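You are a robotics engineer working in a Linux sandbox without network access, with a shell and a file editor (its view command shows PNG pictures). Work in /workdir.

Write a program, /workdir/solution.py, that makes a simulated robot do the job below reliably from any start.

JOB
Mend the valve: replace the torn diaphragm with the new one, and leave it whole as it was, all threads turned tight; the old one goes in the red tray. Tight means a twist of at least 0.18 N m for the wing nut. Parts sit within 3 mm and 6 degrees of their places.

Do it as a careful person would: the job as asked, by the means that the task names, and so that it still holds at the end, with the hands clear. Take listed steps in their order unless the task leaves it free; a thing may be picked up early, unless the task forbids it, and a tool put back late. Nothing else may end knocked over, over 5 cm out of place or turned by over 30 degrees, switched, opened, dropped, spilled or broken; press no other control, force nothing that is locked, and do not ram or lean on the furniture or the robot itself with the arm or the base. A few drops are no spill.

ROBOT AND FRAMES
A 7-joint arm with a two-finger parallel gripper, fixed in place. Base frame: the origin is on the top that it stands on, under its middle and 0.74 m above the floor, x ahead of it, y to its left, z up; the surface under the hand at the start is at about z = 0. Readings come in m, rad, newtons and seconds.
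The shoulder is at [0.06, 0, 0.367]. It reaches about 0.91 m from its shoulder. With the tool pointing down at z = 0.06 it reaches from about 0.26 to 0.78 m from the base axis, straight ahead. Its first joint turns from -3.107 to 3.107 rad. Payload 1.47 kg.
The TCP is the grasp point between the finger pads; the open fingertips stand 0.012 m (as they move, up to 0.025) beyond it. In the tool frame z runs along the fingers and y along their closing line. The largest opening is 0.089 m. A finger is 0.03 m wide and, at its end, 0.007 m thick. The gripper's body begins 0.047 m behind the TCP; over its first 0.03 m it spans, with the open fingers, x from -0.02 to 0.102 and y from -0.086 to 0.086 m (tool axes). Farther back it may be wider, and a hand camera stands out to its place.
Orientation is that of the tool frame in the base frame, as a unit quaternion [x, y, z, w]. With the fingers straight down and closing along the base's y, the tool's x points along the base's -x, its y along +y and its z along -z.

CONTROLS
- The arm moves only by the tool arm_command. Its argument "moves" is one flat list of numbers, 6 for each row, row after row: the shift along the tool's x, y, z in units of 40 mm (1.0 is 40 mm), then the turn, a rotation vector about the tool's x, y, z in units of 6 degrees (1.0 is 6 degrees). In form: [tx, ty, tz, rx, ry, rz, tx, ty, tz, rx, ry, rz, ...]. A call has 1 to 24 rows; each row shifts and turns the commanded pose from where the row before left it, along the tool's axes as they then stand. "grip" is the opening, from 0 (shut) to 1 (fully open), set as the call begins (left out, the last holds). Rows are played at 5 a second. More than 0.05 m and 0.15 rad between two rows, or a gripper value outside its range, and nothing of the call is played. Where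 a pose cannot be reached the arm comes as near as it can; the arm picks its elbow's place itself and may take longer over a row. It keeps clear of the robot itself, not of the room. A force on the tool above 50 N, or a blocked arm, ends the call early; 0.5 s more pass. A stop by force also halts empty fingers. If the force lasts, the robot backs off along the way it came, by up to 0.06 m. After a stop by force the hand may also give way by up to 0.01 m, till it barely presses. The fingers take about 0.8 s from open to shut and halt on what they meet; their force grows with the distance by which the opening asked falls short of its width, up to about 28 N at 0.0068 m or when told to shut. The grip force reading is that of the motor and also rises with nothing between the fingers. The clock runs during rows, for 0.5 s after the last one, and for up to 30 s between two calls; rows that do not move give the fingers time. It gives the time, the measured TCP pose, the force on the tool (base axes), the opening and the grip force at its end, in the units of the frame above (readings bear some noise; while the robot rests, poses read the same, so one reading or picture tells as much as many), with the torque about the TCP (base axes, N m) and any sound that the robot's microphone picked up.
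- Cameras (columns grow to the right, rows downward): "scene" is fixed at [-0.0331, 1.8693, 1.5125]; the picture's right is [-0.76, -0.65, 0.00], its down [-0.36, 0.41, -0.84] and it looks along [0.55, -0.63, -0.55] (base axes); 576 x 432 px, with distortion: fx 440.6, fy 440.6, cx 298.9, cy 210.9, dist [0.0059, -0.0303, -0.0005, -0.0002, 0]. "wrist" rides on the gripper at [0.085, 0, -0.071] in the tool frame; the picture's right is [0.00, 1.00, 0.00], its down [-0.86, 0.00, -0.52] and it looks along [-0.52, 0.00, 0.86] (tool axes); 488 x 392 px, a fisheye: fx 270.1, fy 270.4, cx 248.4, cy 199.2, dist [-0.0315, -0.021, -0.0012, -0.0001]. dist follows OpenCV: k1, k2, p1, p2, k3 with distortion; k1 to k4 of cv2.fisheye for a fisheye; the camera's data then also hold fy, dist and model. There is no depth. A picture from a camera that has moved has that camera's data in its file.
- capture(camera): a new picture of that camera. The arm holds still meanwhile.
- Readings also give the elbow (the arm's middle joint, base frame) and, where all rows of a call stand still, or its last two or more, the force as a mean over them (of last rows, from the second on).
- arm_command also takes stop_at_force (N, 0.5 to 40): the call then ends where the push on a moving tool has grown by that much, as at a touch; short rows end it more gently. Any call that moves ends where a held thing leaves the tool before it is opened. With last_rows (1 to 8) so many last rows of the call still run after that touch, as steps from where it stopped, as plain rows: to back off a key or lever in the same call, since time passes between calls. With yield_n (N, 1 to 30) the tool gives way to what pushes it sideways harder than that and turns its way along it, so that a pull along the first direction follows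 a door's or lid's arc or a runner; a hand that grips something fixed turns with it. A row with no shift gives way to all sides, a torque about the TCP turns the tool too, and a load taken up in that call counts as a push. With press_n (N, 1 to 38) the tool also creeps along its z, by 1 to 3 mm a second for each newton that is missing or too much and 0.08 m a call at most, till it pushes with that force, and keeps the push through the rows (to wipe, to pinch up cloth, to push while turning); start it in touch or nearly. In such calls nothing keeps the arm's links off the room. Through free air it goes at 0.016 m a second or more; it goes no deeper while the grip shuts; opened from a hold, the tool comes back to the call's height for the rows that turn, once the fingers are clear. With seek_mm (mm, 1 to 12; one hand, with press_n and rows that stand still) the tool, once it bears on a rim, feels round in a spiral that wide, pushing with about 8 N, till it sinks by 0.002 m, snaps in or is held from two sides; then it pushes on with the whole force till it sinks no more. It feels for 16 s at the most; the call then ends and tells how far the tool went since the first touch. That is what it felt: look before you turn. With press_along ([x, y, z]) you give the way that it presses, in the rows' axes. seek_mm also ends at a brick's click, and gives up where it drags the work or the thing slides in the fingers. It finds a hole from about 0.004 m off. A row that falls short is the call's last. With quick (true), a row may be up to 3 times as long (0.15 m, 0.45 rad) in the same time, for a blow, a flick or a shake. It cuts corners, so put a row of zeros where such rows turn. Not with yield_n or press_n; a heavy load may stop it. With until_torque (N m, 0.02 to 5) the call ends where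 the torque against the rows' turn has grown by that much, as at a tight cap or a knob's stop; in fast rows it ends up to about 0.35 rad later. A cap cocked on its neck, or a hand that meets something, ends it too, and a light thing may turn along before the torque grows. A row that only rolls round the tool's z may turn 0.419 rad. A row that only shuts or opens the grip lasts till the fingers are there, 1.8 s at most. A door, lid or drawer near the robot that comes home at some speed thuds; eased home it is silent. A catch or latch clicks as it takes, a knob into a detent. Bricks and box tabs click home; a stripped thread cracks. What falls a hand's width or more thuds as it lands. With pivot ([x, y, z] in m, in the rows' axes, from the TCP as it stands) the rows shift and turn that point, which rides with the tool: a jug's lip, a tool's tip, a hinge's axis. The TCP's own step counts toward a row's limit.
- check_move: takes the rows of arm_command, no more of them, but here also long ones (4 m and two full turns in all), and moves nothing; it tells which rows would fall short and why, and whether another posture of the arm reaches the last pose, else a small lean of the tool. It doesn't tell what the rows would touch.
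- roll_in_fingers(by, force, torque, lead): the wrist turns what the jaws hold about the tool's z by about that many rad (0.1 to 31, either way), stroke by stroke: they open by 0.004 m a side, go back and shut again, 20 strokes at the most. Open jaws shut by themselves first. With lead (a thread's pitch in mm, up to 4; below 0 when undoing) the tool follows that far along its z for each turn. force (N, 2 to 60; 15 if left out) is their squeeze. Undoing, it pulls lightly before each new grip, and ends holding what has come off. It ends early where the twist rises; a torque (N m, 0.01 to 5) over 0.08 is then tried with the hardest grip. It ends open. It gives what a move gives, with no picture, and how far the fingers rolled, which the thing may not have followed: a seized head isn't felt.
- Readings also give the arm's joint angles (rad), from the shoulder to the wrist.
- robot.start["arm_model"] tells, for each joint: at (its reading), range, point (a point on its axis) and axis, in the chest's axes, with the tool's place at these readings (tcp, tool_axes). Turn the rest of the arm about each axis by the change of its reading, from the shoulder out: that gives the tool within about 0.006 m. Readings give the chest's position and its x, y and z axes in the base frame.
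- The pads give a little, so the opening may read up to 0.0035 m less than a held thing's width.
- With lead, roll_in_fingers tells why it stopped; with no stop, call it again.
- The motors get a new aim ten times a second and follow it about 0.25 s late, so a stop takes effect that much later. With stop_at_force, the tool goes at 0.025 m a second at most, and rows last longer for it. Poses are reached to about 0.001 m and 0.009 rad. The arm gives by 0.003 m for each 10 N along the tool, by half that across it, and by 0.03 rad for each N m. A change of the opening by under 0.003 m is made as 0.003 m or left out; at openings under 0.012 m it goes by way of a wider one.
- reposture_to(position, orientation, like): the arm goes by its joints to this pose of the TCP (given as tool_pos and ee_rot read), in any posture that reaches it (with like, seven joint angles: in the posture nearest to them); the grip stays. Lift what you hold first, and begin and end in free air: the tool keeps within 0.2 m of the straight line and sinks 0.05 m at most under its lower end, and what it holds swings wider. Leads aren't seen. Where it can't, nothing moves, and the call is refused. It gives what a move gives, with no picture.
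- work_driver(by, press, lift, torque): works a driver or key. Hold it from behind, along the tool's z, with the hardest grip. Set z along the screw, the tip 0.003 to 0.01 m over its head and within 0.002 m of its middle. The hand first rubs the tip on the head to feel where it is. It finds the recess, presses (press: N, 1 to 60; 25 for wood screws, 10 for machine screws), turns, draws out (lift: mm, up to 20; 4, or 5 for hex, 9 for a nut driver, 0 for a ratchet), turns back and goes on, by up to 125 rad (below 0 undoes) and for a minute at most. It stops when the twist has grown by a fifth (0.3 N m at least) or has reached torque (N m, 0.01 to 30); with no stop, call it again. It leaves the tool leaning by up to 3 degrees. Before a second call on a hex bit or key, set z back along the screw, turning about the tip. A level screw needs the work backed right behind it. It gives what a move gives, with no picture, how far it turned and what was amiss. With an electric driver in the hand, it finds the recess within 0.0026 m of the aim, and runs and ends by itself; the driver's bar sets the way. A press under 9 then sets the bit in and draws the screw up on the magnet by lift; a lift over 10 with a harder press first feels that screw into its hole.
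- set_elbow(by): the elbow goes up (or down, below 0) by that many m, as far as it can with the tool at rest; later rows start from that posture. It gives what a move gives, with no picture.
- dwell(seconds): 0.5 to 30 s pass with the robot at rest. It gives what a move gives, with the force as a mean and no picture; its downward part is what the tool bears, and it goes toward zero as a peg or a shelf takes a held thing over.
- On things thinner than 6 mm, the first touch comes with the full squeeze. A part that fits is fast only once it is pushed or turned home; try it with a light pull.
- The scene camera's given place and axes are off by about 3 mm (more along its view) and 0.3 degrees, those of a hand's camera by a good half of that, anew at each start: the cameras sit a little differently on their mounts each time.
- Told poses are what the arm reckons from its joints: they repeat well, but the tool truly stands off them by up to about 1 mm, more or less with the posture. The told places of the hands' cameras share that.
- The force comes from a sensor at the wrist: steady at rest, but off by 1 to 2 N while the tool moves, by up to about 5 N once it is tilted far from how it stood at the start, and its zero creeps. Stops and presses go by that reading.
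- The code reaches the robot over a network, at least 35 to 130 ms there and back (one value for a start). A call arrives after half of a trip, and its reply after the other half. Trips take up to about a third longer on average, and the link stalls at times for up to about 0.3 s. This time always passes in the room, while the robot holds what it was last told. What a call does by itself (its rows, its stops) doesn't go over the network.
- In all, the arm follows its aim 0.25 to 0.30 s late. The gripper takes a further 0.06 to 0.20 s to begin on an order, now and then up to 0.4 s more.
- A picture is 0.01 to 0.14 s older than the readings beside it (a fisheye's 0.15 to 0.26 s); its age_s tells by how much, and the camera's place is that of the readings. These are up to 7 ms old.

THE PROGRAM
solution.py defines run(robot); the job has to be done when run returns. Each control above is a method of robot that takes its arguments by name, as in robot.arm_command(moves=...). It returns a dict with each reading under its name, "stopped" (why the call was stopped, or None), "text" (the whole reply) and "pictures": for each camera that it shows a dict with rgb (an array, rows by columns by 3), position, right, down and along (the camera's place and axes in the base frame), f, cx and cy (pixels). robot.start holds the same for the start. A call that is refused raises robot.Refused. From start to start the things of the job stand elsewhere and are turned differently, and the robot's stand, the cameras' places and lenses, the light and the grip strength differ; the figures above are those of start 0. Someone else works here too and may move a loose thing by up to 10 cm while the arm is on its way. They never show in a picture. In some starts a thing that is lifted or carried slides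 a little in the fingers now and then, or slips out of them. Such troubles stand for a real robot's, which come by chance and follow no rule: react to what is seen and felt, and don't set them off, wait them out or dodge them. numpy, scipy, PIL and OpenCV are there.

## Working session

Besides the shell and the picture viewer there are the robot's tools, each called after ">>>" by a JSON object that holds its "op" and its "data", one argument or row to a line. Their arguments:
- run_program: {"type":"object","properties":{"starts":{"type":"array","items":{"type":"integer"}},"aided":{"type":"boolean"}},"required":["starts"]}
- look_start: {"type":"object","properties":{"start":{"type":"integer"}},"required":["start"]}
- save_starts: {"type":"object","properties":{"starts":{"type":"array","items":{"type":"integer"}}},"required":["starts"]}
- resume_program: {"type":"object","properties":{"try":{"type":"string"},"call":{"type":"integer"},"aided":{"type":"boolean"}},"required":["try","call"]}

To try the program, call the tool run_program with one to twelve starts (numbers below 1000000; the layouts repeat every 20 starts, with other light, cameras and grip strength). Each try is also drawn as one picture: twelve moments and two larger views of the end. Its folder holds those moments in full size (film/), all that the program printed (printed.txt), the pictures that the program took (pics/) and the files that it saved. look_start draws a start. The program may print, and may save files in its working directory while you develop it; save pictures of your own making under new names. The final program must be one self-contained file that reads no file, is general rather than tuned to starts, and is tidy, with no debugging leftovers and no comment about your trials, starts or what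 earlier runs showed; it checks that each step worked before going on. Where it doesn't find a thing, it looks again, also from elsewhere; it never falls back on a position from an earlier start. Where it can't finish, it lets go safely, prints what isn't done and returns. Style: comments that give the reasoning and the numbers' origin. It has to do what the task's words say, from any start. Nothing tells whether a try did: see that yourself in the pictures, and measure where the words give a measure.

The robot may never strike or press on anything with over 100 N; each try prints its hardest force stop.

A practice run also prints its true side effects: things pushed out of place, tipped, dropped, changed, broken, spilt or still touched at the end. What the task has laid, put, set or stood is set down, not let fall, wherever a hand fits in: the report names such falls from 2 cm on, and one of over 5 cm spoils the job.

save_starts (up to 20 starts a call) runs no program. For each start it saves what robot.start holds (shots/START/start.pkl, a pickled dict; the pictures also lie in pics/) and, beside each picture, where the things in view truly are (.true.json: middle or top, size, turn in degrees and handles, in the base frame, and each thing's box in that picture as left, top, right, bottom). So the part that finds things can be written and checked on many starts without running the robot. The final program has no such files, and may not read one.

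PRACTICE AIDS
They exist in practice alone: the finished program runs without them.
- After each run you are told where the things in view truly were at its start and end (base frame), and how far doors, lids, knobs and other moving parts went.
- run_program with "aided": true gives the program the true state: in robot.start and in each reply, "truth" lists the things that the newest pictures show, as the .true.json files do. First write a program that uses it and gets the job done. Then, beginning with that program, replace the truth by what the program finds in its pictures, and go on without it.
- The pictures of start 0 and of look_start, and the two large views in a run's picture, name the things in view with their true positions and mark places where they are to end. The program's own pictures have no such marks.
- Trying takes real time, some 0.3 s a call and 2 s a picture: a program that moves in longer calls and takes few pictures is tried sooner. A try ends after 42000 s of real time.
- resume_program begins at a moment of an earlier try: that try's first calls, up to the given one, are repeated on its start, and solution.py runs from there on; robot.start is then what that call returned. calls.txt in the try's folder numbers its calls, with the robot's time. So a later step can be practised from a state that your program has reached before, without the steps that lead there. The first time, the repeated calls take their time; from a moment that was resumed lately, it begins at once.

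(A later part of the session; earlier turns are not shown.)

```bash
cd /workdir && cat src/e_scene.py src/f_grips.py
```

```text
# --------------------------------------------------------------------------
# What is where
# --------------------------------------------------------------------------

# Shares of confirmed edges. A model that is truly there has 0.55 to 0.9; on bare wood it has about 0.15.
# A wide search needs more, as the best of many wrong places reaches 0.5.
VALVE_SEEN, PART_SEEN, PART_FOUND = 0.42, 0.42, 0.53

# The bench within the arm's reach, in cells of 4 mm.
CELL = 4 * MM
BENCH = np.stack(np.meshgrid(np.arange(0.04, 0.86, CELL), np.arange(-0.52, 0.48, CELL), [0.0], indexing='ij'), -1)[:, :, 0]
CELLS = BENCH.reshape(-1, 3)

# Whatever isn't bare wood is taken to be as high as the trays' rims, except for
# the leaflet, which stands at the bench's right edge, beyond the red tray.
RIM, LEAFLET_TOP = 26 * MM, 0.28
# Edges are rounded, so faces lie up to this far outside the solids that are fitted to the edges.
ROUNDING = 1.4 * MM


def on_map(grid, points):
    """A bench map's values under these points."""
    index = np.clip(np.rint((points[..., :2] - BENCH[0, 0, :2]) / CELL).astype(int), 0, np.subtract(grid.shape, 1))
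    return grid[index[..., 0], index[..., 1]]


def clearance(mask):
    """Distance of each cell from the nearest one outside the mask, with specks of noise closed."""
    mask = cv2.morphologyEx(mask.astype(np.uint8), cv2.MORPH_CLOSE, np.ones((2, 2), np.uint8))
    return cv2.distanceTransform(np.pad(mask, 1), cv2.DIST_L2, 5)[1:-1, 1:-1] * CELL


def spread_out(cost, apart, count=8):
    """The cheapest cells, that far apart."""
    cells = []
    while len(cells) < count and cost.min() < np.inf:
        cells.append(CELLS[np.argmin(cost)])
        cost = np.where(level_distance(CELLS, cells[-1]) < apart, np.inf, cost)
    return cells


def bench_map(views, paint, z=0.0):
    """The cells that show that paint at that height in any of the views."""
    return np.any([view.plan(paint, CELLS + z * UP) for view in views], axis=0).reshape(BENCH.shape[:2])


def blobs(view, paint, z):
    """Middles of the patches of one paint, largest first, taken to lie at that height."""
    _, _, stats, middles = cv2.connectedComponentsWithStats(view.painted(paint).astype(np.uint8))
    order = [k for k in 1 + np.argsort(-stats[1:, cv2.CC_STAT_AREA]) if stats[k, cv2.CC_STAT_AREA] >= 12]
    points = view.on_level(middles[order], z)
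    return points[view.shows(points) & (reach_of(points) < 0.8)] if order else points


def paint_share(views, part, position, axes, others):
    """How much of a part has its paint, in the view that shows most of it."""
    inner = position + part.core @ axes.T
    shares = [0.0]
    for view in views:
        seen = view.shows(inner, 0.0)
        for solid in others:
            seen &= solid.entry(view.eye, inner - view.eye) > 1
        if seen.sum() > 10:
            shares.append(view.sample(view.project(inner[seen]), view.painted(part.paint)).mean())
    return max(shares)


class Scene:
    """The valve, its parts and the free bench, as last seen."""

    def __init__(self):
        self.parts = {part.name: part for part in make_parts()}
        self.parts['new diaphragm'].where = 'lost'
        self.position, self.axes = None, np.eye(3)
        self.bare = self.red = np.zeros(BENCH.shape[:2], bool)

    def having(self, *places):
        return [part for part in self.parts.values() if part.where in places]

    def solids(self, *places, without=None):
        return [solid for part in self.having(*places) if part is not without for solid in part.shape]

    def all_but(self, part):
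        """Every known solid except that part's."""
        body = placed(VALVE_BODY, self.axes, self.position) if self.position is not None else []
        return body + self.solids('valve', 'loose', 'hand', without=part)

    def heights(self, part):
        """A bench map of the top of every known solid except that part's, seen from far above."""
        eye, tops = at_height(CELLS.mean(0), 1000.0), np.zeros(len(CELLS))
        for solid in self.all_but(part):
            near = np.linalg.norm((CELLS - solid.middle)[:, :2], axis=1) < 0.1
            tops[near] = np.maximum(tops[near], (1 - solid.entry(eye, CELLS[near] - eye, ROUNDING)) * eye[2])
        return tops.reshape(BENCH.shape[:2])

    def skyline(self, part):
        """A bench map of what the hand and that part must keep above, 8 mm wider than the things are."""
        tops = np.maximum(self.heights(part), np.where(self.bare, 0.0, RIM))
        tops[BENCH[..., 1] < (self.red_tray[1] if self.red.any() else -0.2) - 0.15] = LEAFLET_TOP
        return cv2.dilate(tops, np.ones((5, 5), np.uint8))

    def obstacles(self, part):
        """Points on the edges and tops of every known solid except that part's."""
        tops = CELLS + (self.heights(part).reshape(-1, 1) - ROUNDING) * UP
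        return np.vstack([skin(self.all_but(part)), tops[tops[:, 2] > 0]])

    def unknown(self, points):
        """Which points are low enough to meet a tray."""
        return (points[:, 2] < RIM) & ~on_map(self.bare, points) & (level_distance(points, self.position) > 90 * MM)

    @property
    def red_tray(self):
        return CELLS[np.argmax(clearance(self.red))]

    # ---- the valve

    def set_valve(self, position, axes):
        self.position, self.axes = position, axes
        for part in self.having('valve'):
            part.position, part.axes = self.seat_of(part)

    def seat_of(self, part):
        return self.position + self.axes @ part.seat + part.rise * UP, self.axes @ about_z(part.seat_yaw)

    def turn_on_seat(self, nut, yaw):
        nut.seat_yaw = yaw - yaw_of(self.axes)
        nut.position, nut.axes = self.seat_of(nut)

    @property
    def valve_model(self):
        """The body with the large parts that are on it, in the valve's frame."""
        large = [part for part in self.having('valve') if part.radius > 20 * MM or part.name == 'cap']
        return VALVE_BODY + [s for part in large for s in placed(part.solids[:1], about_z(part.seat_yaw), part.seat)]

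    def search_valve(self, view, middles):
        """Look for the valve in the tile round each of these places, at any turn."""
        model, others = self.valve_model, self.solids('hand')
        guesses = [(at_height(middle, 0), about_z(yaw * DEG)) for middle in middles for yaw in range(0, 360, 6)]
        poses = [fit_edges([view], model, *pose, others, reaches=(6, 4, 3, 2))
                 for pose in likely_poses([view], model, guesses, [], 12)]
        merits = [agreement([view], placed(model, axes, position), others) for position, axes in poses]
        if max(merits, default=0) < VALVE_SEEN:
            return False
        self.set_valve(*poses[np.argmax(merits)])
        return True

    def track_valve(self, view):
        """Follow the valve's body from its last place; False if it isn't there."""
        others = self.solids('valve', 'loose', 'hand')
        position, axes = fit_edges([view], VALVE_BODY, self.position, self.axes, others, reaches=(6, 3, 2, 2))
        if agreement([view], placed(VALVE_BODY, axes, position), others) < VALVE_SEEN:
            return False
        self.set_valve(position, axes)
        return True

    def calibrate(self, views, mount):
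        """Fit the camera's seat together with the valve, which all the views must agree on."""
        nuts = [s for part in self.having('valve') if part.is_nut for s in part.shape]
        self.set_valve(*fit_edges(views, self.valve_model, self.position, self.axes, nuts,
                                  reaches=(8, 6, 4, 3, 2, 2), mount=mount))
        model = placed(self.valve_model, self.axes, self.position)
        return min(agreement([view], model, nuts) for view in views) > VALVE_SEEN

    def read_turn(self, views, part):
        """The axes of a standing nut or coil, from its wings or terminals. These are
        too thin for a fit that starts beside them, so every turn is tried."""
        others = self.all_but(part)
        position, _ = fit_edges(views, part.solids[:2], part.position, part.axes, others, SHIFTS, (3, 2, 2))
        others += placed(part.solids[:2], part.axes, position)
        yaws = np.arange(0, part.period, 1.5 * DEG)
        merit = np.array([(confirmed(views, placed(part.solids[2:], about_z(yaw), position), others) - 0.3).sum()
                          for yaw in yaws])
        return about_z(yaws[np.argmax(2 * merit + np.roll(merit, 1) + np.roll(merit, -1))])

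    def in_seat(self, part, position, axes):
        """Whether that pose is the part's seat, as far as pictures can tell: one view errs by up to 1.7 mm."""
        seat, seat_axes = self.seat_of(part)
        askew = wrap(yaw_of(axes) - yaw_of(seat_axes), part.period) if part.period else 0.0
        return np.linalg.norm(position - seat) < 2.5 * MM and axes[2, 2] > np.cos(5 * DEG) and abs(askew) < 3 * DEG

    def shows_seated(self, view, part):
        seat, axes = self.seat_of(part)
        evidence, position, _ = self.rate([view], part, seat, axes, SHIFTS)
        return evidence > 0 and self.in_seat(part, position, axes)

    # ---- loose parts

    def possible(self, part, position, axes, others):
        """Whether a part can be in that pose. Over its seat it rightly encloses other solids."""
        if sum(np.linalg.norm(position - place) < 8 * MM for place in part.missed_at) > 1:
            return False
        core = position + part.core @ axes.T
        sunk = np.any([core[:, 2] < 0] + [solid.contains(core) for solid in others], axis=0)
        return sunk.mean() < 0.08 or level_distance(position, self.seat_of(part)[0]) < 3 * MM

    def rate(self, views, part, position, axes, freedom=None):
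        """Fit a part that lies about there. Returns the evidence for it (0 if it isn't there) and its pose.
        Evidence is summed, so that of two poses the one that explains more edges wins."""
        others = self.all_but(part)
        if freedom is None:
            freedom = SHIFTS if abs(axes[2, 2]) > 0.99 and part.period != np.pi else SHIFTS_AND_YAW
        position, axes = fit_edges(views, part.solids, position, axes, others, freedom, (3, 2, 2, 2))
        marks = confirmed(views, placed(part.solids, axes, position), others)
        if not self.possible(part, position, axes, others):
            return 0.0, position, axes
        if part.paint and paint_share(views, part, position, axes, others) < 0.2:
            return 0.0, position, axes
        return max(0.0, marks.sum() - PART_SEEN * max(len(marks), 30)), position, axes

    def track_part(self, view, part):
        """Follow a loose part from its last pose, by up to half a tile; False if it isn't there."""
        last = part.position, part.axes
        poses = [last] + likely_poses([view], part.solids, [last], self.all_but(part), 1)
        evidence, *pose = max((self.rate([view], part, *pose) for pose in poses), key=lambda rated: rated[0])
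        if evidence:
            part.position, part.axes = pose
        return evidence > 0

    def levels_at(self, heights, point):
        """The levels on which a part may lie in the tile round a point."""
        tile = np.abs(BENCH - at_height(point, 0)).max(2) < TILE / 2
        levels, counts = np.unique(np.round(heights[tile] / MM), return_counts=True)
        in_tray = (tile & ~self.bare & (heights == 0)).sum() > 40
        return {0.0, TRAY_FLOOR * in_tray, *(levels[counts >= 12] * MM)}

    def search_part(self, views, part, middles, rests=None):
        """Look for a part, lying in any way, in the tile round each of these places."""
        heights, attitudes = self.heights(part), part.attitudes(rests or part.rests)
        guesses = [part.resting(at_height(middle, level), axes)
                   for middle in middles for level in self.levels_at(heights, middle) for axes in attitudes]
        others = self.all_but(part)
        poses = [pose for pose in likely_poses(views, part.solids, guesses, others, 400)
                 if self.possible(part, *pose, others)][:120]
        seat, seat_axes = self.seat_of(part)
        if rests is None and min(level_distance(middle, seat) for middle in middles) < 2 * TILE:
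            turns = part.attitudes(part.rests[:1], 20 * DEG if part.is_nut else np.pi)
            poses += [(seat + rise * UP, seat_axes @ turn) for turn in turns
                      for rise in np.arange(0, part.entry + 3 * MM, 3 * MM)]
        evidence, position, axes = max((self.rate(views, part, *pose, ANY_TWIST[[0, 1, 2, 5]]) for pose in poses),
                                       key=lambda rated: rated[0], default=(0.0, None, None))
        if not evidence:
            return False
        # It may also lean on something; that has to show clearly, as more freedom always fits a little better.
        leaning = self.rate(views, part, position, axes, ANY_TWIST)
        if leaning[0] > 1.3 * evidence and leaning[2][:, 2] @ axes[:, 2] < np.cos(5 * DEG):
            _, position, axes = leaning
        else:
            # The heights of the bench and of the trays' floors are known better than they can be seen.
            foot = part.resting(np.zeros(3), axes)[0][2]
            level = 0.0 if on_map(self.bare, position) else TRAY_FLOOR
            if abs(position[2] - foot - level) < (2 * MM if level else 5 * MM):
                position = at_height(position, level + foot)
            _, position, axes = self.rate(views, part, position, axes)
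        if agreement(views, placed(part.solids, axes, position), others) < PART_FOUND:
            return False
        last_yaw = yaw_of(part.axes)
        part.lay(position, axes)
        if part.upright and part.name == 'coil':
            part.axes = self.read_turn(views, part)
        elif part.period == np.pi and abs(wrap(yaw_of(part.axes) - last_yaw)) > np.pi / 2:
            part.axes = part.axes @ about_z(np.pi)
        return True

    # ---- places to put things

    def free_spots(self, part):
        """Places on bare wood for a part, best first: near the valve, with room all round for the fingers."""
        from_valve = level_distance(CELLS, self.position)
        room = np.minimum(clearance(self.bare).ravel(), from_valve - 100 * MM)
        for other in self.parts.values():
            place = other.middle if other.where == 'loose' else other.spot
            if other is not part and place is not None:
                margin = 70 * MM if other.name == 'new diaphragm' and not other.put else other.radius
                room = np.minimum(room, level_distance(CELLS, place) - margin)
        # Between 0.3 and 0.58 m from the shoulder the tool points down at any roll.
        off_course = abs(reach_of(CELLS) - 0.44)
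        cost = from_valve + 14 * np.maximum(min(part.radius + 48 * MM, 88 * MM) - room, 0) + 0.3 * off_course
        if part.spot is not None:
            cost -= 0.1 * (level_distance(CELLS, part.spot) < CELL / 2)
        return spread_out(np.where((room > part.radius + 12 * MM) & (off_course < 0.14), cost, np.inf), 40 * MM)

    def tray_spots(self, view):
        """Places in the red tray, best first: well inside its rim, and towards the valve."""
        red = bench_map([view], 'red', 12 * MM)
        room = clearance(red).ravel()
        if room.max() < 36 * MM:
            return []
        self.red = red
        inside = room > min(42 * MM, room.max() - 3 * MM)
        return [spot + TRAY_FLOOR * UP
                for spot in spread_out(np.where(inside, level_distance(CELLS, self.position), np.inf), 12 * MM)]

    def in_red_tray(self, part):
        outline = cv2.convexHull(CELLS[(clearance(self.red) > 8 * MM).ravel() & (
            level_distance(CELLS, self.red_tray) < 0.1), :2].astype(np.float32))
        return cv2.pointPolygonTest(outline, part.middle[:2].tolist(), False) > 0 and part.middle[2] < 20 * MM


# --------------------------------------------------------------------------
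# Planning how to take a part and how to put it down
# --------------------------------------------------------------------------

TIP = 25 * MM
# With the fingertips on the bench, the rest of the hand clears it at leans from -38 to 68 degrees.
LEANS = np.array([-35, -28, -20, -10, 0, 10, 20, 30, 40, 50, 58, 65]) * DEG
HEADINGS = np.arange(0, 360, 15) * DEG


class Hold:
    """A part's pose in the tool frame, and the opening with which the fingers come and go.
    The usual hold is the one with which the part is fitted: upright, centred, at its set height."""

    def __init__(self, pinch, offset, turn, opening, usual=False):
        self.pinch, self.offset, self.turn, self.opening, self.usual = pinch, offset, turn, opening, usual

    def tool_pose(self, position, axes):
        tool_axes = axes @ self.turn.T
        return position - tool_axes @ self.offset, tool_axes

    def part_pose(self, tool, tool_axes):
        return tool + tool_axes @ self.offset, tool_axes @ self.turn


def usual_hold(part, yaw, spare=22 * MM):
    """The wings of a nut are wider than its hub, and the open fingers must clear them."""
    pinch = part.pinches[0]
    return Hold(pinch, (part.tips + TIP) * UP, pointing_down(yaw).T @ part.axes,
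                pinch.width + spare + 2 * MM * part.is_nut, usual=True)


def room_ahead(points, width, opening, shifts=np.zeros(1)):
    """How far the hand can go along its z before it meets one of the points (tool frame), for each shift
    along its x. The fingers count from their opening down to the width, with 1.5 mm to spare."""
    room, across = np.full(len(shifts), np.inf), abs(points[:, 1])
    for (*_, inner, _, _, shut_front), (x0, x1, _, outer, _, front) in zip(hand_boxes(width), hand_boxes(opening)):
        beside = points[(across > inner + 0.8 * MM) & (across < outer + 1.5 * MM)]
        x, z = beside[:, 0] - shifts[:, None], beside[:, 2] - max(front, shut_front)
        room = np.minimum(room, np.where((x > x0 - 1.5 * MM) & (x < x1 + 1.5 * MM), z, np.inf).min(1, initial=np.inf))
    return room - 0.7 * MM


def hand_depth(pinch, opening, up):
    """How far the hand reaches below the TCP, open or shut, with that direction of the tool frame upwards."""
    return -min((hand_points(gap, 1.0) @ up).min() for gap in (pinch.gap, opening))


def righting_lean(part, turn):
    """The lean at which a part that is held with this turn stands upright."""
    middle = LEANS.mean()
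    return middle + wrap(np.arctan2(turn[0, 2], -turn[2, 2]) - middle, np.pi if part.reversible else 2 * np.pi)


def toppling_cost(part, tilt):
    """A part that is let go with a tilt falls on its foot, up to the tilt that brings its middle over the foot's rim."""
    tipping = np.arctan2(np.abs(part.skin[part.skin[:, 2] < MM, 1]).max(), part.height / 2)
    return 6 * abs(tilt) + 4 * (abs(tilt) > 0.8 * tipping)


def arm_cost(scene, position, axes, opening):
    """How awkward a tool pose is. With the wrist within 0.255 m of the shoulder the arm gets in its own way."""
    roll = abs(roll_of(position, axes))
    if roll > 165 * DEG or reach_of(position - 0.25 * axes[:, 2]) < 0.255:
        return np.inf
    points = position + hand_points(opening) @ axes.T
    if points[:, 2].min() < 0.0:
        return np.inf
    return 0.4 * roll + 1.5 * np.arccos(min(1.0, -axes[2, 2])) + min(4.0, 0.05 * scene.unknown(points).sum())


def closing_lines(part, pinch):
    """Tool axes at no lean whose closing line suits the pinch and is within 30 degrees of level."""
    along = part.axes[:, 2]
    if pinch.across is not None:
        lines = [part.axes @ pinch.across]
    elif abs(along[2]) > np.cos(15 * DEG):
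        lines = [unit(np.cross(about_z(yaw)[:, 0], along)) for yaw in HEADINGS[:12]]
    else:
        level = unit(np.cross(UP, along))
        lines = [Rotation.from_rotvec(along * spin * DEG).apply(level) for spin in (0, -20, 20)]
    return [np.column_stack([x, y, np.cross(x, y)])
            for line in lines if abs(line[2]) < 0.5 for y in (line, -line) for x in [unit(np.cross(UP, y))]]


def place_pads(part, pinch, axes, obstacles, opening):
    """With these tool axes, the hold in which the pads bear best and the part can best be stood up; and its cost."""
    turn = axes.T @ part.axes
    line, own = pinch.line @ turn.T, part.skin @ turn.T
    side = line[:, 1].mean()
    shifts = np.arange(line[:, 0].min() - 12 * MM, line[:, 0].max() + 12.1 * MM, 1.5 * MM)
    x, z = np.meshgrid(shifts, np.arange(line[:, 2].min(), line[:, 2].max() + 15 * MM, 0.5 * MM) - TIP, indexing='ij')
    points = np.vstack([own, (obstacles - part.position) @ axes]) - [0, side, 0]

    def standoff(up):
        """How far the hand stays above the part's lowest point, for that upward direction in the tool frame."""
        return x * up[0] + side * up[1] + z * up[2] - hand_depth(pinch, opening, up) - (own @ up).min()

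    # Each millimetre of the line counts in full once it is 3.5 mm inside the pad's edges.
    depth = z[..., None] + TIP - line[:, 2]
    inside = np.minimum(15 * MM - abs(line[:, 0] - x[..., None]), np.minimum(depth, TIP - depth))
    bearing_length = np.clip((inside - 0.5 * MM) / (3 * MM), 0, 1).sum(-1)
    lean = righting_lean(part, turn)
    release = np.clip(lean, LEANS[0], LEANS[-1])
    # Where the fingers reach the bench before the part does, it falls the rest of the way.
    fall = np.maximum(MM - standoff(pointing_down(0, release)[2]), 0)
    cost = (0.5 * np.maximum(9 - bearing_length, 0) + 0.6 * fall / MM + 0.03 * abs(x - line[:, 0].mean()) / MM
            + toppling_cost(part, lean - release))
    free = (z <= room_ahead(points, pinch.width, opening, shifts)[:, None]) & (standoff(axes[2]) > 0.7 * MM)
    cost = np.where(free & (bearing_length > 2.4), cost, np.inf)
    best = np.unravel_index(np.argmin(cost), cost.shape)
    return cost[best], Hold(pinch, -np.array([x[best], side, z[best]]), turn, opening)


def ways_to_take(scene, part):
    """Holds for a loose part that touch nothing else, best first: the usual ones, then all others."""
    obstacles = scene.obstacles(part)
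    obstacles = obstacles[np.linalg.norm(obstacles - part.position, axis=1) < 0.3]

    def ranked(options):
        costs = []
        for cost, hold in options:
            position, axes = hold.tool_pose(part.position, part.axes)
            failures = sum(np.linalg.norm(place - part.position) < 10 * MM and angle_between(tried, axes) < 25 * DEG
                           for place, tried in part.failed_grips)
            if cost < np.inf and not (hold.usual and failures > 1):
                costs.append((cost + 5 * failures + arm_cost(scene, position, axes, hold.opening), hold))
        return [hold for cost, hold in sorted(costs, key=lambda option: option[0]) if cost < np.inf]

    def usual_options():
        for axes in closing_lines(part, part.pinches[0]):
            for extra, spare in ((0, 22 * MM), (2, 10 * MM)):
                hold = usual_hold(part, yaw_of(axes), spare)
                position, axes = hold.tool_pose(part.position, part.axes)
                # The coil and the bracket go on the valve one way round, which the last joint must allow.
                roll = abs(roll_of(*hold.tool_pose(*scene.seat_of(part)))) if part.period and not part.is_nut else 0.0
                if room_ahead((obstacles - position) @ axes, hold.pinch.width, hold.opening)[0] >= 0:
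                    yield extra + roll + 9 * (roll > 160 * DEG), hold

    def other_options():
        for rank, pinch in enumerate(part.pinches):
            for axes in (leaned(level, lean) for level in closing_lines(part, pinch) for lean in LEANS):
                for extra, spare in ((0, 20 * MM), (2, 9 * MM)):
                    cost, hold = place_pads(part, pinch, axes, obstacles, pinch.width + spare)
                    yield cost + extra + rank + 4 * abs(axes[2, 1]), hold

    if part.upright:
        yield from ranked(usual_options())
    yield from ranked(other_options())


def ways_to_put(scene, part, spots):
    """Tool poses that set the held part on one of the spots, as upright as may be; best first."""
    hold, obstacles, options = part.hold, scene.obstacles(part), []
    wanted = righting_lean(part, hold.turn)
    release = np.clip(wanted, LEANS[0], LEANS[-1])
    leans = [release] + [lean for lean in LEANS if 4 * DEG < abs(lean - release) < 25 * DEG]
    for rank, spot in enumerate(spots):
        for axes in (pointing_down(bearing(spot) + heading, lean) for heading in HEADINGS for lean in leans):
            lean = np.arcsin(axes[2, 0])
            position = hold.tool_pose(*part.resting(spot, axes @ hold.turn))[0]
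            position[2] = max(position[2], spot[2] + 0.2 * MM + hand_depth(hold.pinch, hold.opening, axes[2]))
            cost = 0.5 * rank + 2 * toppling_cost(part, wanted - lean) + arm_cost(scene, position, axes, hold.opening)
            options.append((cost, spot, position, axes))
    for cost, spot, position, axes in sorted(options, key=lambda option: option[0]):
        # The opening is widened here, so that the part can be taken again from a slightly different place.
        if cost < np.inf and room_ahead((obstacles - position) @ axes, 0.0, hold.opening + 8 * MM)[0] > 3 * MM:
            yield spot, position, axes
```

```bash
cd /workdir && cat src/g_handling.py
```

```text
# --------------------------------------------------------------------------
# Looking and handling
# --------------------------------------------------------------------------

SURVEY_SPOTS = [(0.47, -0.08), (0.47, 0.10), (0.40, -0.20), (0.58, -0.08), (0.38, 0.05), (0.56, -0.24)]
SURVEY_HEIGHT = 0.34
# From this far back the camera sees a part well, and the fingertips are clear of the tallest one.
HOVER = 42 * MM
# Parts are carried this far above what is under them: enough for one that slides in the fingers, and no long fall.
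CLEARANCE = 14 * MM


class Missing(Trouble):
    """A thing that a thorough search did not find."""


def backed_off(pose, distance=HOVER):
    position, axes = pose
    return position - distance * axes[:, 2], axes


class Handler:
    """Finds, takes, carries and sets down parts."""

    def __init__(self, robot):
        self.arm, self.scene = Arm(robot), Scene()
        self.idle_force, self.idle_twist = self.arm.force, self.arm.twist

    @property
    def held(self):
        return next(iter(self.scene.having('hand')), None)

    # ---- moving

    def check_hold(self):
        """Follow the held part with the hand, and make sure that it is still held as it was."""
        arm, part = self.arm, self.held
        if not part:
            return
        part.position, part.axes = part.hold.part_pose(arm.position, arm.axes)
        if 'left the tool' in str(arm.now['stopped']):
            arm.rest(4)
        # The thinnest thing that the fingers can hold is a nut's wing, at 2.5 mm.
        if arm.gap < 1.2 * MM:
            part.where = 'lost'
            raise Trouble(f'the {part.name} has slipped out of the fingers')
        if part.hold.usual and not part.hold.pinch.matches(arm.gap):
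            raise Trouble(f'the {part.name} has shifted in the fingers')

    def go(self, position, axes=None, via=(), **options):
        """A move through free air."""
        for route in (via, ()):
            stopped = self.arm.move(position, axes, route, **options)
            self.check_hold()
            if stopped:
                break
            if np.linalg.norm(self.arm.position - position) < 3 * MM:
                return
        raise Trouble(f'a move fell short ({stopped or "out of reach"})')

    def feel_towards(self, position, force=3.0, step=1.5 * MM):
        """Go on till something is touched; returns whether it was. The stop comes 0.25 s late,
        so at 1.5 mm a row the push grows by about 6 N more."""
        stopped = self.arm.move(position, step=step, free=False, stop_at_force=force)
        self.check_hold()
        return bool(stopped)

    def safe_levels(self, poses, opening=None):
        """For each tool pose, the lowest height at which the hand and what it holds clear everything."""
        part, skyline = self.held, self.scene.skyline(self.held)
        points = [hand_points(round(gap, 3)) for gap in (self.arm.gap, opening or self.arm.gap)]
        points = np.vstack(points + ([part.hold.offset + part.skin @ part.hold.turn.T] if part else []))
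        return np.array([(on_map(skyline, position + points @ axes.T) - points @ axes[2]).max() + CLEARANCE
                         for position, axes in poses])

    def route(self, position, axes, step, opening=None):
        """Poses on the way to there: up, round the robot as low as the things on the bench allow, and down."""
        start, start_axes = self.arm.aim, self.arm.aim_axes
        if level_distance(start, position) < 4 * MM and angle_between(axes, start_axes) < 6 * DEG:
            return []
        line = poses_between(start, start_axes, position, axes, 0.9 * step, 0.13)
        reaches = np.linspace(reach_of(start), reach_of(position), len(line))
        bearings = np.linspace(bearing(start), bearing(position), len(line))
        arc = [(np.array([SHOULDER_X + r * np.cos(b), r * np.sin(b), point[2]]), turn)
               for r, b, (point, turn) in zip(reaches, bearings, line)]
        # The arm lags and cuts corners, so each pose is also as high as its neighbours must be.
        levels = np.pad(self.safe_levels(arc, opening), 1, mode='edge')
        return [(at_height(point, max(point[2], *levels[k:k + 3])), turn) for k, (point, turn) in enumerate(arc)]

    def travel(self, position, axes, opening=None):
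        """Pictures are up to 0.26 s old, so the move ends with a row of rest."""
        step = 20 * MM if self.held else 35 * MM
        self.go(position, axes, self.route(position, axes, step, opening), step=step, opening=opening, after=1)

    def can_reach(self, pose, opening=None):
        """Whether the arm gets to that pose by way of the one that lies back along the fingers."""
        way = self.route(*backed_off(pose), 60 * MM, opening)
        return self.arm.reaches(*way[::len(way) // 6 + 1], backed_off(pose), pose)

    def straighten(self):
        """Leans can leave the elbow off to one side, which costs reach and roll; bring it back."""
        arm = self.arm
        if abs(arm.now['joint angles'][2]) > 0.6 and not self.held:
            ahead = about_z(bearing(arm.aim))
            position = ahead[:, 0] * np.clip(reach_of(arm.aim), 0.35, 0.5) + [SHOULDER_X, 0, SURVEY_HEIGHT]
            self.travel(position, pointing_down(bearing(arm.aim)))
            arm.reposture(position, arm.aim_axes)

    # ---- looking

    def look(self):
        view, part = self.arm.look(), self.held
        if part:
            part.position, part.axes = part.hold.part_pose(view.tool, view.tool_axes)
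        return view

    def look_down_on(self, point, height, roll=0.0):
        """A picture with that point near its middle. The camera looks back at 31 degrees."""
        ahead = min(0.6 * (height + 0.071) - 0.085, 0.04)
        position = at_height(point + about_z(bearing(point) + roll)[:, 0] * ahead, height)
        position += about_z(bearing(position))[:, 0] * (np.clip(reach_of(position), 0.28, 0.62) - reach_of(position))
        axes, opening = pointing_down(bearing(position) + roll), None if self.held else FULL_OPENING
        position[2] = max(height, self.safe_levels([(position, axes)], opening)[0])
        self.travel(position, axes, opening)
        return self.look()

    def survey(self):
        """Find the valve, calibrate the camera on it, find the red tray and the spare, and share out the bare bench."""
        arm, scene = self.arm, self.scene
        self.go(at_height(arm.aim, max(arm.aim[2], SURVEY_HEIGHT)), opening=FULL_OPENING)
        arm.reposture(at_height(SURVEY_SPOTS[0], SURVEY_HEIGHT), pointing_down(0))
        views, spare = [], scene.parts['new diaphragm']
        for spot in SURVEY_SPOTS:
            self.go(at_height(spot, SURVEY_HEIGHT), pointing_down(0), after=1)
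            view = self.look()
            views.append(view)
            if scene.position is None:
                scene.search_valve(view, blobs(view, 'yellow', 114 * MM)[:3])
            scene.red = bench_map(views, 'red', 12 * MM)
            if len(views) > 1 and scene.position is not None and clearance(scene.red).max() > 30 * MM:
                break
        if scene.position is None:
            raise Missing('the valve is not to be seen')
        self.calibrate()
        for view in views:
            view.remount(arm.mount)
        scene.bare = clearance(bench_map(views, 'wood')) > 0
        if not any(scene.search_part([view], spare, blobs(view, 'blue', 15 * MM)[:12], spare.rests[:1]) for view in views):
            spare.position = (scene.position + [SHOULDER_X, 0, 0]) / 2
            self.find_part(spare)
        for part in sorted(scene.having('valve'), key=lambda part: -part.radius):
            if part.name != 'torn diaphragm':
                part.spot = next(iter(scene.free_spots(part)), None)

    def calibrate(self):
        """Views from four sides show how the camera sits; two from farther back pin its roll."""
        arm, scene = self.arm, self.scene
        for _ in range(3):
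            views, middle = [], scene.position
            for roll, back, height in ((-90, 60, 200), (-135, 10, 160), (-45, 10, 160), (45, 10, 160),
                                       (135, 10, 160), (90, 60, 200)):
                yaw = bearing(middle) + roll * DEG
                self.go(at_height(middle - back * MM * about_z(yaw)[:, 0], height * MM), pointing_down(yaw), after=2)
                views.append(self.look())
            if scene.calibrate(views, arm.mount):
                for nut in scene.having('valve'):
                    if nut.is_nut:
                        scene.turn_on_seat(nut, yaw_of(scene.read_turn(views, nut)))
                return
            arm.mount[:] = 0
            self.find_valve()
        raise Missing('the views of the valve do not agree')

    def find_valve(self):
        """Look for the valve anew, as it may have been moved by up to 0.1 m."""
        middle = self.scene.position
        self.go(at_height(self.arm.aim, max(self.arm.aim[2], 0.22)))
        for roll in (0, 90, -90):
            if self.scene.search_valve(self.look_down_on(middle, 0.22, roll * DEG), tiles_round(middle, 0.1)):
                return
        raise Missing('the valve is not to be seen')

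    def hover_at_valve(self, pose_of, opening=None):
        """Go to a pose that depends on the valve's, and see the valve from there."""
        for _ in range(4):
            position, axes = pose_of()
            self.travel(position, axes, opening)
            view = self.look()
            if not self.scene.track_valve(view):
                self.find_valve()
            elif level_distance(pose_of()[0], position) < 4 * MM:
                return view
        raise Trouble('the valve does not stay in sight')

    def find_part(self, part):
        """Look for a part from three sides, first round its last place and then in widening rings:
        a round part that falls can roll a long way. Patches of its paint are looked at first."""
        scene, last, visited = self.scene, at_height(part.position, 0), []
        stations = [last + radius * about_z(angle)[:, 0] for radius, count in ((0, 1), (0.16, 6), (0.32, 12))
                    for angle in np.arange(count) * 2 * np.pi / count]
        self.straighten()
        while stations:
            station = stations.pop(0)
            if visited and (station[0] < 0.1 or reach_of(station) > 0.72 or not -0.42 < station[1] < 0.36
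                            or min(level_distance(station, place) for place in visited) < 70 * MM):
                continue
            visited.append(station)
            views = [self.look_down_on(station, 0.19, roll * DEG) for roll in (100, 0, -100)]
            patches = [at_height(patch, 0) for view in views
                       for patch in (blobs(view, part.paint, 12 * MM)[:3] if part.paint else [])]
            near = [patch for patch in patches if level_distance(patch, station) < 0.13]
            if scene.search_part(views, part, near) or scene.search_part(views, part, tiles_round(station, 0.11)):
                return
            if len(visited) < 6:
                stations = patches + stations
        raise Missing(f'the {part.name} is not to be seen')

    # ---- taking

    def approach(self, part, hold):
        """Feel the way in along the fingers till they are round the part."""
        arm = self.arm
        position, axes = hold.tool_pose(part.position, part.axes)
        self.go(position + axes[:, 2] * ((arm.aim - position) @ axes[:, 2]), axes)
        if not self.feel_towards(position, 4.0, 2.5 * MM):
            return arm.settle(position, axes, 0.5 * MM)
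        # A touch just short of the goal is the fingertips on what the part lies on.
        if np.linalg.norm(arm.position - position) > 2.5 * MM:
            raise Trouble(f'something is in the way to the {part.name}')
        self.go(arm.aim + 0.8 * MM * UP)

    def close_on(self, part, hold):
        """Shut the fingers; they centre the part between them."""
        arm = self.arm
        self.idle_force, self.idle_twist = arm.force, arm.twist
        arm.rest(5, 0.0)
        if not hold.pinch.matches(arm.gap):
            arm.rest(4, hold.opening)
            raise Trouble(f'the {part.name} is not between the fingers')
        hold.offset[::2] = ((part.position - arm.position) @ arm.axes)[::2]
        part.hold = hold

    def lift(self, part):
        """Draw a gripped part straight back. The valve is loose and weighs only 14.5 N,
        so a part that sticks in it would take it along."""
        arm, was = self.arm, part.where
        seat = self.scene.seat_of(part)[0]
        engaged = seat[2] + part.entry - part.position[2] if level_distance(part.position, seat) < 10 * MM else 0.0
        start = arm.aim, arm.aim_axes
        part.where, part.put, part.fastened = 'hand', None, False
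        arm.move(*backed_off(start, 6 * MM), step=MM, free=False, after=2)
        self.check_hold()
        stuck = arm.force[2] - self.idle_force[2] < -7
        if stuck or self.feel_towards(backed_off(start, max(engaged + 5 * MM, 12 * MM))[0], 7.0, 4 * MM):
            arm.move(*start, step=2 * MM, free=False, stop_at_force=20)
            self.check_hold()
            arm.rest(4, part.hold.opening)
            part.where = 'valve' if was == 'valve' else 'lost'
            raise Trouble(f'the {part.name} sticks')

    def pick_up(self, part):
        """Take a loose part. Someone may move it as the hand comes, so it is looked at up to the last moment."""
        arm, scene = self.arm, self.scene
        hold = next((hold for hold in islice(ways_to_take(scene, part), 60)
                     if self.can_reach(hold.tool_pose(part.position, part.axes), hold.opening)), None)
        if hold is None:
            part.where = 'lost'
            raise Trouble(f'the hand cannot get at the {part.name}')
        place, axes = part.position, hold.tool_pose(part.position, part.axes)[1]
        part.failed_grips.append((place, axes))
        self.travel(*backed_off(hold.tool_pose(part.position, part.axes)), hold.opening)
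        if not scene.track_part(self.look(), part) or np.linalg.norm(part.position - place) > 6 * MM:
            part.where = 'lost'
            part.missed_at.append(place)
            part.failed_grips.pop()
            raise Trouble(f'the {part.name} is not where it was')
        part.where, place = 'lost', part.position
        self.approach(part, hold)
        if not scene.track_part(self.look(), part) or np.linalg.norm(part.position - place) > 3 * MM:
            raise Trouble(f'the {part.name} has moved')
        self.close_on(part, hold)
        self.lift(part)
        part.failed_grips, part.missed_at = [], []

    # ---- putting down

    def let_go(self, part):
        """Ease off the push, open and draw back. The arm gives 0.3 mm a newton."""
        arm = self.arm
        arm.move(arm.aim + np.clip(arm.now['force'][2] - 1.0, 0, 8) * GIVE * UP, free=False)
        self.check_hold()
        part.where = 'lost'
        arm.rest(4, part.hold.opening)
        self.go(*backed_off((arm.position, arm.aim_axes)), step=15 * MM, after=1)

    def set_down(self, part, spots, place):
        """Stand the held part on one of the spots, and see it stand there."""
        scene = self.scene
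        way = next((way for way in islice(ways_to_put(scene, part, spots), 60) if self.can_reach(way[1:])), None)
        if way is None:
            raise Trouble(f'the hand has no room to set the {part.name} down')
        spot, position, axes = way
        self.travel(position + (CLEARANCE if part.hold.usual else 25 * MM) * UP, axes)
        if not self.feel_towards(position - 8 * MM * UP):
            raise Trouble(f'nothing is under the {part.name}')
        self.let_go(part)
        part.put = place
        if place == 'bench':
            part.spot = spot
        # One that was let go with a tilt has toppled, and has to be searched for.
        if abs(part.axes[2, 2]) > np.cos(8 * DEG):
            part.lay(part.position, part.axes)
            part.position, part.axes = at_height(part.position, spot[2]), about_z(yaw_of(part.axes))
            if not scene.track_part(self.look(), part):
                part.where = 'lost'

    def discard(self, part):
        scene = self.scene
        middle = scene.red_tray if scene.red.any() else scene.position
        for roll in (0, 50, -50):
            spots = scene.tray_spots(self.look_down_on(middle, 0.16 + abs(roll) * 2 * MM, roll * DEG))
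            if spots:
                return self.set_down(part, spots, 'tray')
        raise Trouble('the red tray is not to be seen')
```

```bash
cd /workdir && cat src/h_job.py; cat tmp/hooks.py; cat tmp/dev.py
```

```text
# --------------------------------------------------------------------------
# The repair
# --------------------------------------------------------------------------

# The fingers close on a nut's hub, and turn this far before its wings bear on them.
WING_LAG = 18 * DEG
# 0.18 N m is asked for; the loose valve begins to turn on the bench at about 0.3 N m.
TIGHT = 0.235


class Repair(Handler):
    """Takes the valve apart and puts it together again."""

    def __init__(self, robot):
        super().__init__(robot)
        self.unsettled = False
        self.axis = None

    def heading_at(self, part):
        """The hand's yaw over a part's seat: the coil, nuts and bracket set it, and the round
        parts are taken from the side, where both studs are in view."""
        scene = self.scene
        along = yaw_of(scene.seat_of(part)[1]) if part.period else yaw_of(scene.axes) + np.pi / 2
        return bearing(scene.position) + wrap(along - bearing(scene.position), np.pi)

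    def look_at_seat(self, part):
        """Bring the open hand over a part on the valve; returns the picture from there."""
        def above():
            return backed_off(usual_hold(part, self.heading_at(part)).tool_pose(part.position, part.axes))
        return self.hover_at_valve(above, usual_hold(part, 0.0).opening)

    def grip_on_valve(self, part):
        self.look_at_seat(part)
        hold = usual_hold(part, self.heading_at(part))
        self.axis = hold.tool_pose(part.position, part.axes)[0]
        part.failed_grips.append((part.position, self.arm.aim_axes))
        # After two vain tries it is not as it is thought to be. A nut can't have left its stud.
        if len(part.failed_grips) > 2 and not part.is_nut:
            part.where, part.failed_grips = 'lost', []
            raise Trouble(f'the {part.name} is not in its seat')
        self.approach(part, hold)
        self.close_on(part, hold)
        part.failed_grips = []

    def take_from_valve(self, part):
        self.grip_on_valve(part)
        if part.is_nut:
            self.unscrew(part)
        self.lift(part)

    # ---- wing nuts

    def turn_nut(self, nut, roll, **options):
        """With the hub held, roll the hand to there and follow the thread; returns whether it was stopped."""
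        arm = self.arm
        before = roll_of(self.axis, arm.aim_axes)
        climb = max((roll - before) / (2 * np.pi) * PITCH, -max(nut.rise, 0.0))
        stopped = arm.move(self.axis + climb * UP, pointing_down(bearing(self.axis) + roll), free=False, **options)
        nut.rise += (roll_of(self.axis, arm.axes) - before) / (2 * np.pi) * PITCH
        self.axis[2] += climb
        self.scene.turn_on_seat(nut, yaw_of(arm.axes) - np.sign(roll - before) * WING_LAG)
        return bool(stopped)

    def regrip(self, nut, back):
        """Open, roll half a turn back round the nut and take its hub again."""
        arm = self.arm
        # A grip beside the stud's axis shows as a side force; the arm gives 0.15 mm a newton across.
        self.axis[:2] += np.clip((arm.force - self.idle_force)[:2] * 0.06 * MM, -0.5 * MM, 0.5 * MM)
        self.axis[2] = nut.seat[2] + max(nut.rise, 0.0) + nut.tips + TIP
        axes = about_z(back * np.pi) @ arm.aim_axes
        arm.rest(1, nut.hold.opening)
        if arm.move(arm.aim, axes, turn=0.4, after=1):
            raise Trouble(f'the fingers caught on the {nut.name}')
        arm.settle(self.axis, axes, 0.6 * MM)
        self.close_on(nut, nut.hold)

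    def unscrew(self, nut):
        """Half turns anticlockwise, till a light pull lifts the nut."""
        arm = self.arm
        for _ in range(20):
            if self.turn_nut(nut, 90 * DEG):
                raise Trouble(f'the {nut.name} does not turn')
            if nut.rise > nut.proud - 0.3 * MM:
                start = arm.position[2]
                for _ in range(8):
                    arm.move(arm.aim + MM * UP, free=False, after=3)
                    if arm.force[2] - self.idle_force[2] < -2.5:
                        break
                    if arm.position[2] - start > 3 * MM:
                        nut.hold, nut.rise = usual_hold(nut, yaw_of(arm.axes)), nut.proud
                        return
                arm.move(self.axis, free=False)
            self.regrip(nut, -1)
        raise Trouble(f'the {nut.name} does not come off')

    def tighten(self, nut):
        """Small turns till the twist stands at TIGHT; False if the wrist runs out of roll first.
        The twist relaxes as the nut gives, so one that lasts is less than the nut has taken."""
        arm = self.arm
        while roll_of(self.axis, arm.aim_axes) > -150 * DEG:
            twists = []
            while len(twists) < 3 and min(twists, default=TIGHT) >= TIGHT:
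                arm.rest(2)
                twists.append(arm.twist - self.idle_twist)
            if min(twists) >= TIGHT:
                return True
            # The twist grows by about 0.008 N m a degree.
            step = np.clip((TIGHT + 0.015 - max(twists)) / 0.008, 2, 10) * DEG
            if self.turn_nut(nut, roll_of(self.axis, arm.aim_axes) - step):
                raise Trouble(f'the hand was stopped at the {nut.name}')
        return False

    def screw_on(self, nut):
        """Half turns clockwise till the nut seats, then tighten it."""
        arm = self.arm
        for _ in range(18):
            seated = self.turn_nut(nut, -90 * DEG, until_torque=0.1) or arm.twist - self.idle_twist > 0.1
            if seated and self.tighten(nut):
                break
            self.regrip(nut, 1)
        else:
            nut.rise = nut.proud
            self.take_off_again(nut, 'does not run down')
        if nut.rise > 1.2 * MM:
            self.take_off_again(nut, 'binds before it is down')
        nut.rise, nut.fastened = 0.0, True
        arm.rest(4, nut.hold.opening)
        self.go(arm.position + HOVER * UP)

    # ---- the cap

    def press_home(self, cap):
        """Push the cap on with the shut fingertips, harder each time, till it is heard to snap."""
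        arm = self.arm
        for force in (18, 28, 38):
            if 'snap' in arm.sounds:
                break
            self.look_at_seat(cap)
            top = cap.position + (cap.height + TIP) * UP
            self.go(top + 8 * MM * UP, opening=0.0, after=4)
            if not self.feel_towards(top - 3 * MM * UP):
                cap.where = 'lost'
                raise Trouble('the cap is not under the fingertips')
            arm.press(force, 12)
            self.go(top + 20 * MM * UP)
        if 'snap' not in arm.sounds:
            self.grip_on_valve(cap)
            self.take_off_again(cap, 'does not snap home')
        cap.fastened = True

    def take_off_again(self, part, complaint):
        if part.is_nut:
            self.unscrew(part)
        self.lift(part)
        raise Trouble(f'the {part.name} {complaint}')

    # ---- fitting

    def seat_pose(self, part):
        """The tool pose that puts the held part in its seat; a nut's leaves the wrist half a turn to go."""
        position, axes = self.scene.seat_of(part)
        position[2] = part.seat[2] + part.proud
        if part.is_nut or not part.period:
            yaw = bearing(position) + 90 * DEG if part.is_nut else self.heading_at(part)
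            axes = pointing_down(yaw) @ part.hold.turn
        return part.hold.tool_pose(position, axes)

    def insert(self, part):
        """Lower the held part into its seat. Where it catches on a rim, it stands 3 mm or more too high:
        a push lets the chamfers work, and if that fails the hand feels round for the way in."""
        arm = self.arm

        def above():
            position, axes = self.seat_pose(part)
            return at_height(position, self.safe_levels([(position, axes)])[0]), axes
        self.hover_at_valve(above)
        position, axes = self.seat_pose(part)
        entrance = position + (part.entry - part.proud + 7 * MM) * UP
        self.go(at_height(position, arm.aim[2]), axes)
        if self.feel_towards(entrance, 4.0, 4 * MM):
            raise Trouble(f'something is in the way of the {part.name}')
        arm.settle(entrance, axes, 0.3 * MM)
        for _ in range(3):
            if not self.feel_towards(position - 4 * MM * UP):
                raise Trouble(f'the {part.name} meets no seat')
            for options in ({}, {'seek_mm': 3}):
                if arm.position[2] - position[2] > (1.8 if options else 0.8) * MM:
                    arm.press(6, **options)
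                    self.check_hold()
            if arm.position[2] - position[2] <= 1.8 * MM:
                return
        raise Trouble(f'the {part.name} does not go into its place')

    def fit(self, part):
        arm, scene = self.arm, self.scene
        arm.sounds = ''
        self.insert(part)
        if part.is_nut:
            part.where, part.rise, self.axis = 'valve', part.proud, arm.position
            return self.screw_on(part)
        self.let_go(part)
        part.where = part.put = 'valve'
        scene.set_valve(scene.position, scene.axes)
        self.check_seat(part)

    def check_seat(self, part):
        """See that a part sits in its seat. Nothing but the hand has set the coil's turn, so that is measured."""
        scene = self.scene
        view = self.look_at_seat(part)
        if not scene.shows_seated(view, part):
            part.where = 'lost'
        elif part.name == 'coil':
            roll = roll_of(self.arm.aim, self.arm.aim_axes)
            self.travel(self.arm.aim, about_z(-np.copysign(np.pi / 2, roll)) @ self.arm.aim_axes)
            axes = scene.read_turn([view, self.look()], part)
            if not scene.in_seat(part, part.position, axes):
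                part.lay(part.position, axes)

    # ---- the order of work

    def arrived(self, part, goal):
        if goal == 'valve':
            return part.where == 'valve' and (part.fastened or not part.proud)
        if goal == 'tray':
            return part.where == 'loose' and part.put == 'tray' and self.scene.in_red_tray(part)
        return (part.where == 'loose' and part.upright and part.spot is not None
                and level_distance(part.position, part.spot) < 20 * MM)

    def locate(self, part, goal):
        """Find a lost part. If it fell on the open valve, it may have upset what was already in there."""
        scene = self.scene
        over_valve = level_distance(part.position, scene.position) < 50 * MM
        try:
            self.find_part(part)
        except Missing:
            # A part that was felt to go home, and shows nowhere else, is there but hard to see.
            if part.put != 'valve':
                raise
            part.lay(*scene.seat_of(part))
        if not part.is_nut and scene.in_seat(part, part.position, part.axes):
            part.where = 'valve'
            scene.set_valve(scene.position, scene.axes)
        if goal == 'valve' and over_valve and scene.parts['bonnet'].where != 'valve':
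            for other in scene.having('valve'):
                if other is not part:
                    self.check_seat(other)

    def advance(self, part, goal):
        """One step towards having the part on the bench, in the red tray or on the valve.
        A part that can't be taken in the usual hold is first stood on a free spot."""
        if part.where == 'lost':
            return self.locate(part, goal)
        if part.where == goal == 'valve':
            if not part.is_nut:
                return self.press_home(part)
            self.grip_on_valve(part)
            return self.screw_on(part)
        if part.where == 'valve':
            self.take_from_valve(part)
        elif part.where == 'loose':
            self.pick_up(part)
        if goal == 'bench' or not part.hold.usual:
            self.set_down(part, self.scene.free_spots(part), 'bench')
        elif goal == 'tray':
            self.discard(part)
        else:
            self.fit(part)

    def get_clear(self):
        """After a step that failed, bring the hand into free air. A hold that has failed is not trusted again."""
        arm, part = self.arm, self.held
        arm.resync()
        if part:
            part.hold.usual = False
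        else:
            arm.rest(4, max(arm.gap, 36 * MM))
        self.feel_towards(backed_off((arm.aim, arm.aim_axes), 20 * MM)[0], 10.0, 5 * MM)
        level = self.safe_levels([(arm.aim, arm.aim_axes)])[0] if part else 0.17
        self.feel_towards(at_height(arm.aim, max(arm.aim[2], level)), 10.0, 5 * MM)
        self.unsettled = False

    def work_through(self, steps):
        """Work on the first of the steps (part, goal) that isn't done, till all are. A part that is off the valve
        but can't be got where it should go is left for later, as the rest may make room."""
        effort, left = Counter(), set()
        while pending := [(part, goal) for part, goal in steps if part not in left and not self.arrived(part, goal)]:
            part, goal = pending[0]
            effort[part] += 1
            try:
                if self.unsettled:
                    self.get_clear()
                self.advance(part, goal)
            except Trouble as trouble:
                print(f'Setback: {trouble}.')
                self.unsettled = True
                effort[part] += 10 * isinstance(trouble, Missing)
            if effort[part] > 30 and not self.arrived(part, goal):
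                if goal == 'valve' or part.where in ('valve', 'hand'):
                    raise Trouble(f'the {part.name} cannot be brought to the {goal}')
                left.add(part)

    def mend(self):
        """The leaflet's order, backwards and then forwards."""
        *outer, torn, spare = self.scene.parts.values()
        self.survey()
        self.work_through([(part, 'bench') for part in outer] + [(torn, 'tray')])
        # The spare has only been seen from afar.
        spare.where = 'lost'
        self.work_through([(part, 'valve') for part in [spare, *outer[::-1]]])
        if torn.where == 'loose' and not self.scene.track_part(self.look_down_on(torn.position, 0.12), torn):
            torn.where = 'lost'
        self.work_through([(torn, 'tray')])

    def withdraw(self):
        """Put down what is still held, and take the open hand up and away from the work."""
        arm, part = self.arm, self.held
        if self.unsettled or part:
            self.get_clear()
        if part:
            try:
                self.set_down(part, self.scene.free_spots(part), 'bench')
            except Trouble:
                if self.held:
                    self.feel_towards(at_height(arm.aim, 0.0), 4.0, 3 * MM)
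                    self.let_go(part)
        self.go(at_height(arm.aim, max(arm.aim[2], 0.2)))
        self.go(at_height(arm.aim, SURVEY_HEIGHT), opening=FULL_OPENING)

    def unfinished(self):
        *outer, torn, spare = self.scene.parts.values()
        notes = [] if self.arrived(torn, 'tray') else ['the torn diaphragm has not been laid in the red tray']
        if torn.where == 'valve':
            outer = [part for part in outer if part.where != 'valve' or part.rise]
        return notes + [f'the {part.name} is not {"fastened" if part.where == "valve" else "in its place"}'
                        for part in [spare, *outer[::-1]] if not self.arrived(part, 'valve')]


def run(robot):
    repair = Repair(robot)
    for stage in (repair.mend, repair.withdraw):
        try:
            stage()
        except Trouble as trouble:
            print(f'Stopped: {trouble}.')
    notes = repair.unfinished()
    print('Not done: ' + '; '.join(notes) + '.' if notes else 'The valve is mended.')


# ---- dev hooks
import pickle, builtins, traceback
_f=open('log.txt','w')
np.set_printoptions(precision=2,suppress=True,linewidth=220)
def log(*a): builtins.print(*a,file=_f,flush=True)
_N=[0,0]; _H=[None]
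_look=Arm.look
def _lk(self):
    v=_look(self); _N[0]+=1; _N[1]+=1; h=_H[0]
    sc=h.scene
    pickle.dump(dict(pic=v.picture,gap=v.gap,truth=self.now.get('truth'),mount=self.mount.copy(),valve=(sc.position,sc.axes),
        where=[f.name for f in traceback.extract_stack()[-6:-1]],
        parts={n:dict(where=p.where,position=p.position,axes=p.axes,hold=p.hold,seat_yaw=p.seat_yaw) for n,p in sc.parts.items()}),open('p%03d.pkl'%_N[0],'wb'))
    return v
Arm.look=_lk
_play=Arm.play
def _pl(self,rows,opening=None,**o):
    r=_play(self,rows,opening,**o); _N[1]+=1
    snd=[v for k,v in self.now.items() if 'sound' in k or 'hear' in k]
    if snd or (r and 'as much as was asked' not in r): log('   !',self.now['time_s'],r,snd)
    return r
Arm.play=_pl
_init=Handler.__init__
def _in(self,robot): _init(self,robot); _H[0]=self
Handler.__init__=_in
_TN={'cap':'coil cap','coil':'solenoid coil','bracket':'clamp bracket','bonnet':'valve bonnet'}
def _truth(self,part):
    nm=_TN.get(part.name,'wing nut' if 'nut' in part.name else part.name)
    ts=[t for t in self.arm.now.get('truth') or [] if nm in t['name']]
    if not ts: return ''
    t=min(ts,key=lambda t:np.linalg.norm(np.array(t['centre'])-part.position))
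    c=part.position+part.axes@[0.005*(part.name=='coil'),0,part.height/2]
    return 'true-est %s tilt %s yaw %.0f'%((np.array(t['centre'])-c)*1000,t['tilt'],np.degrees(wrap(t['yaw']*DEG-yaw_of(part.axes))))
def _dev(self,msg,part,pic=True):
    a=self.arm; l=a.now; tr=''
    if pic and l.get('truth') is not None and msg.split()[0] in PICS: self.look(); tr='p%d '%_N[0]+_truth(self,part)
    log('%6.1f c%d %s: %s | p %s yaw %.0f F %s Mz %s gap %.1f %s'%(l['time_s'],_N[1],part.name,msg,a.position*1000,np.degrees(yaw_of(a.axes)),l['force'],l['moment'][2],l['finger_gap']*1000,tr))
Handler.dev=_dev
PICS=('at','over','aligned','left')
_tv=Scene.track_valve
def _tv2(self,view):
    p,y=self.position,yaw_of(self.axes); ok=_tv(self,view)
    log('   valve p%d'%_N[0],ok,(self.position-p)[:2]*1000,'%.2f'%np.degrees(wrap(yaw_of(self.axes)-y)),'agree %.2f'%agreement(view,placed(VALVE_BODY,self.axes,self.position),self.solids('valve','bench','hand')))
    return ok
Scene.track_valve=_tv2
_tp=Scene.track_part
def _tp2(self,view,part):
    p,y=part.position,yaw_of(part.axes); m=self.rate(view,part,part.position,part.axes)[0]; ok=_tp(self,view,part)
    log('   part p%d'%_N[0],part.name,ok,(part.position-p)[:2]*1000,'%.1f'%np.degrees(wrap(yaw_of(part.axes)-y)),'merit %.2f'%m,_truth(_H[0],part))
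    return ok
Scene.track_part=_tp2
_run=run
def run(robot):
    try: _run(robot); log('END')
    except Exception: log(traceback.format_exc()); print('FAILED')
import pickle,glob,sys
exec(''.join(open(f).read() for f in sorted(glob.glob('/workdir/src/*.py'))))
np.set_printoptions(precision=3,suppress=True,linewidth=200)
from scipy.optimize import least_squares
def draw(v,pts,sc=3,crop=None,col=(0,255,0),im=None):
    if im is None: im=cv2.resize(v.picture['rgb'][:,:,::-1].copy(),None,fx=sc,fy=sc,interpolation=cv2.INTER_CUBIC)
    for u in v.project(pts):
        cv2.circle(im,tuple(np.round((u+0.5)*sc-0.5).astype(int)),1,col,-1)
    return im
def tile(ims,cols,f):
    ims=list(ims)
    while len(ims)%cols: ims.append(ims[0]*0)
    cv2.imwrite(f,np.vstack([np.hstack(ims[i:i+cols]) for i in range(0,len(ims),cols)]))
```

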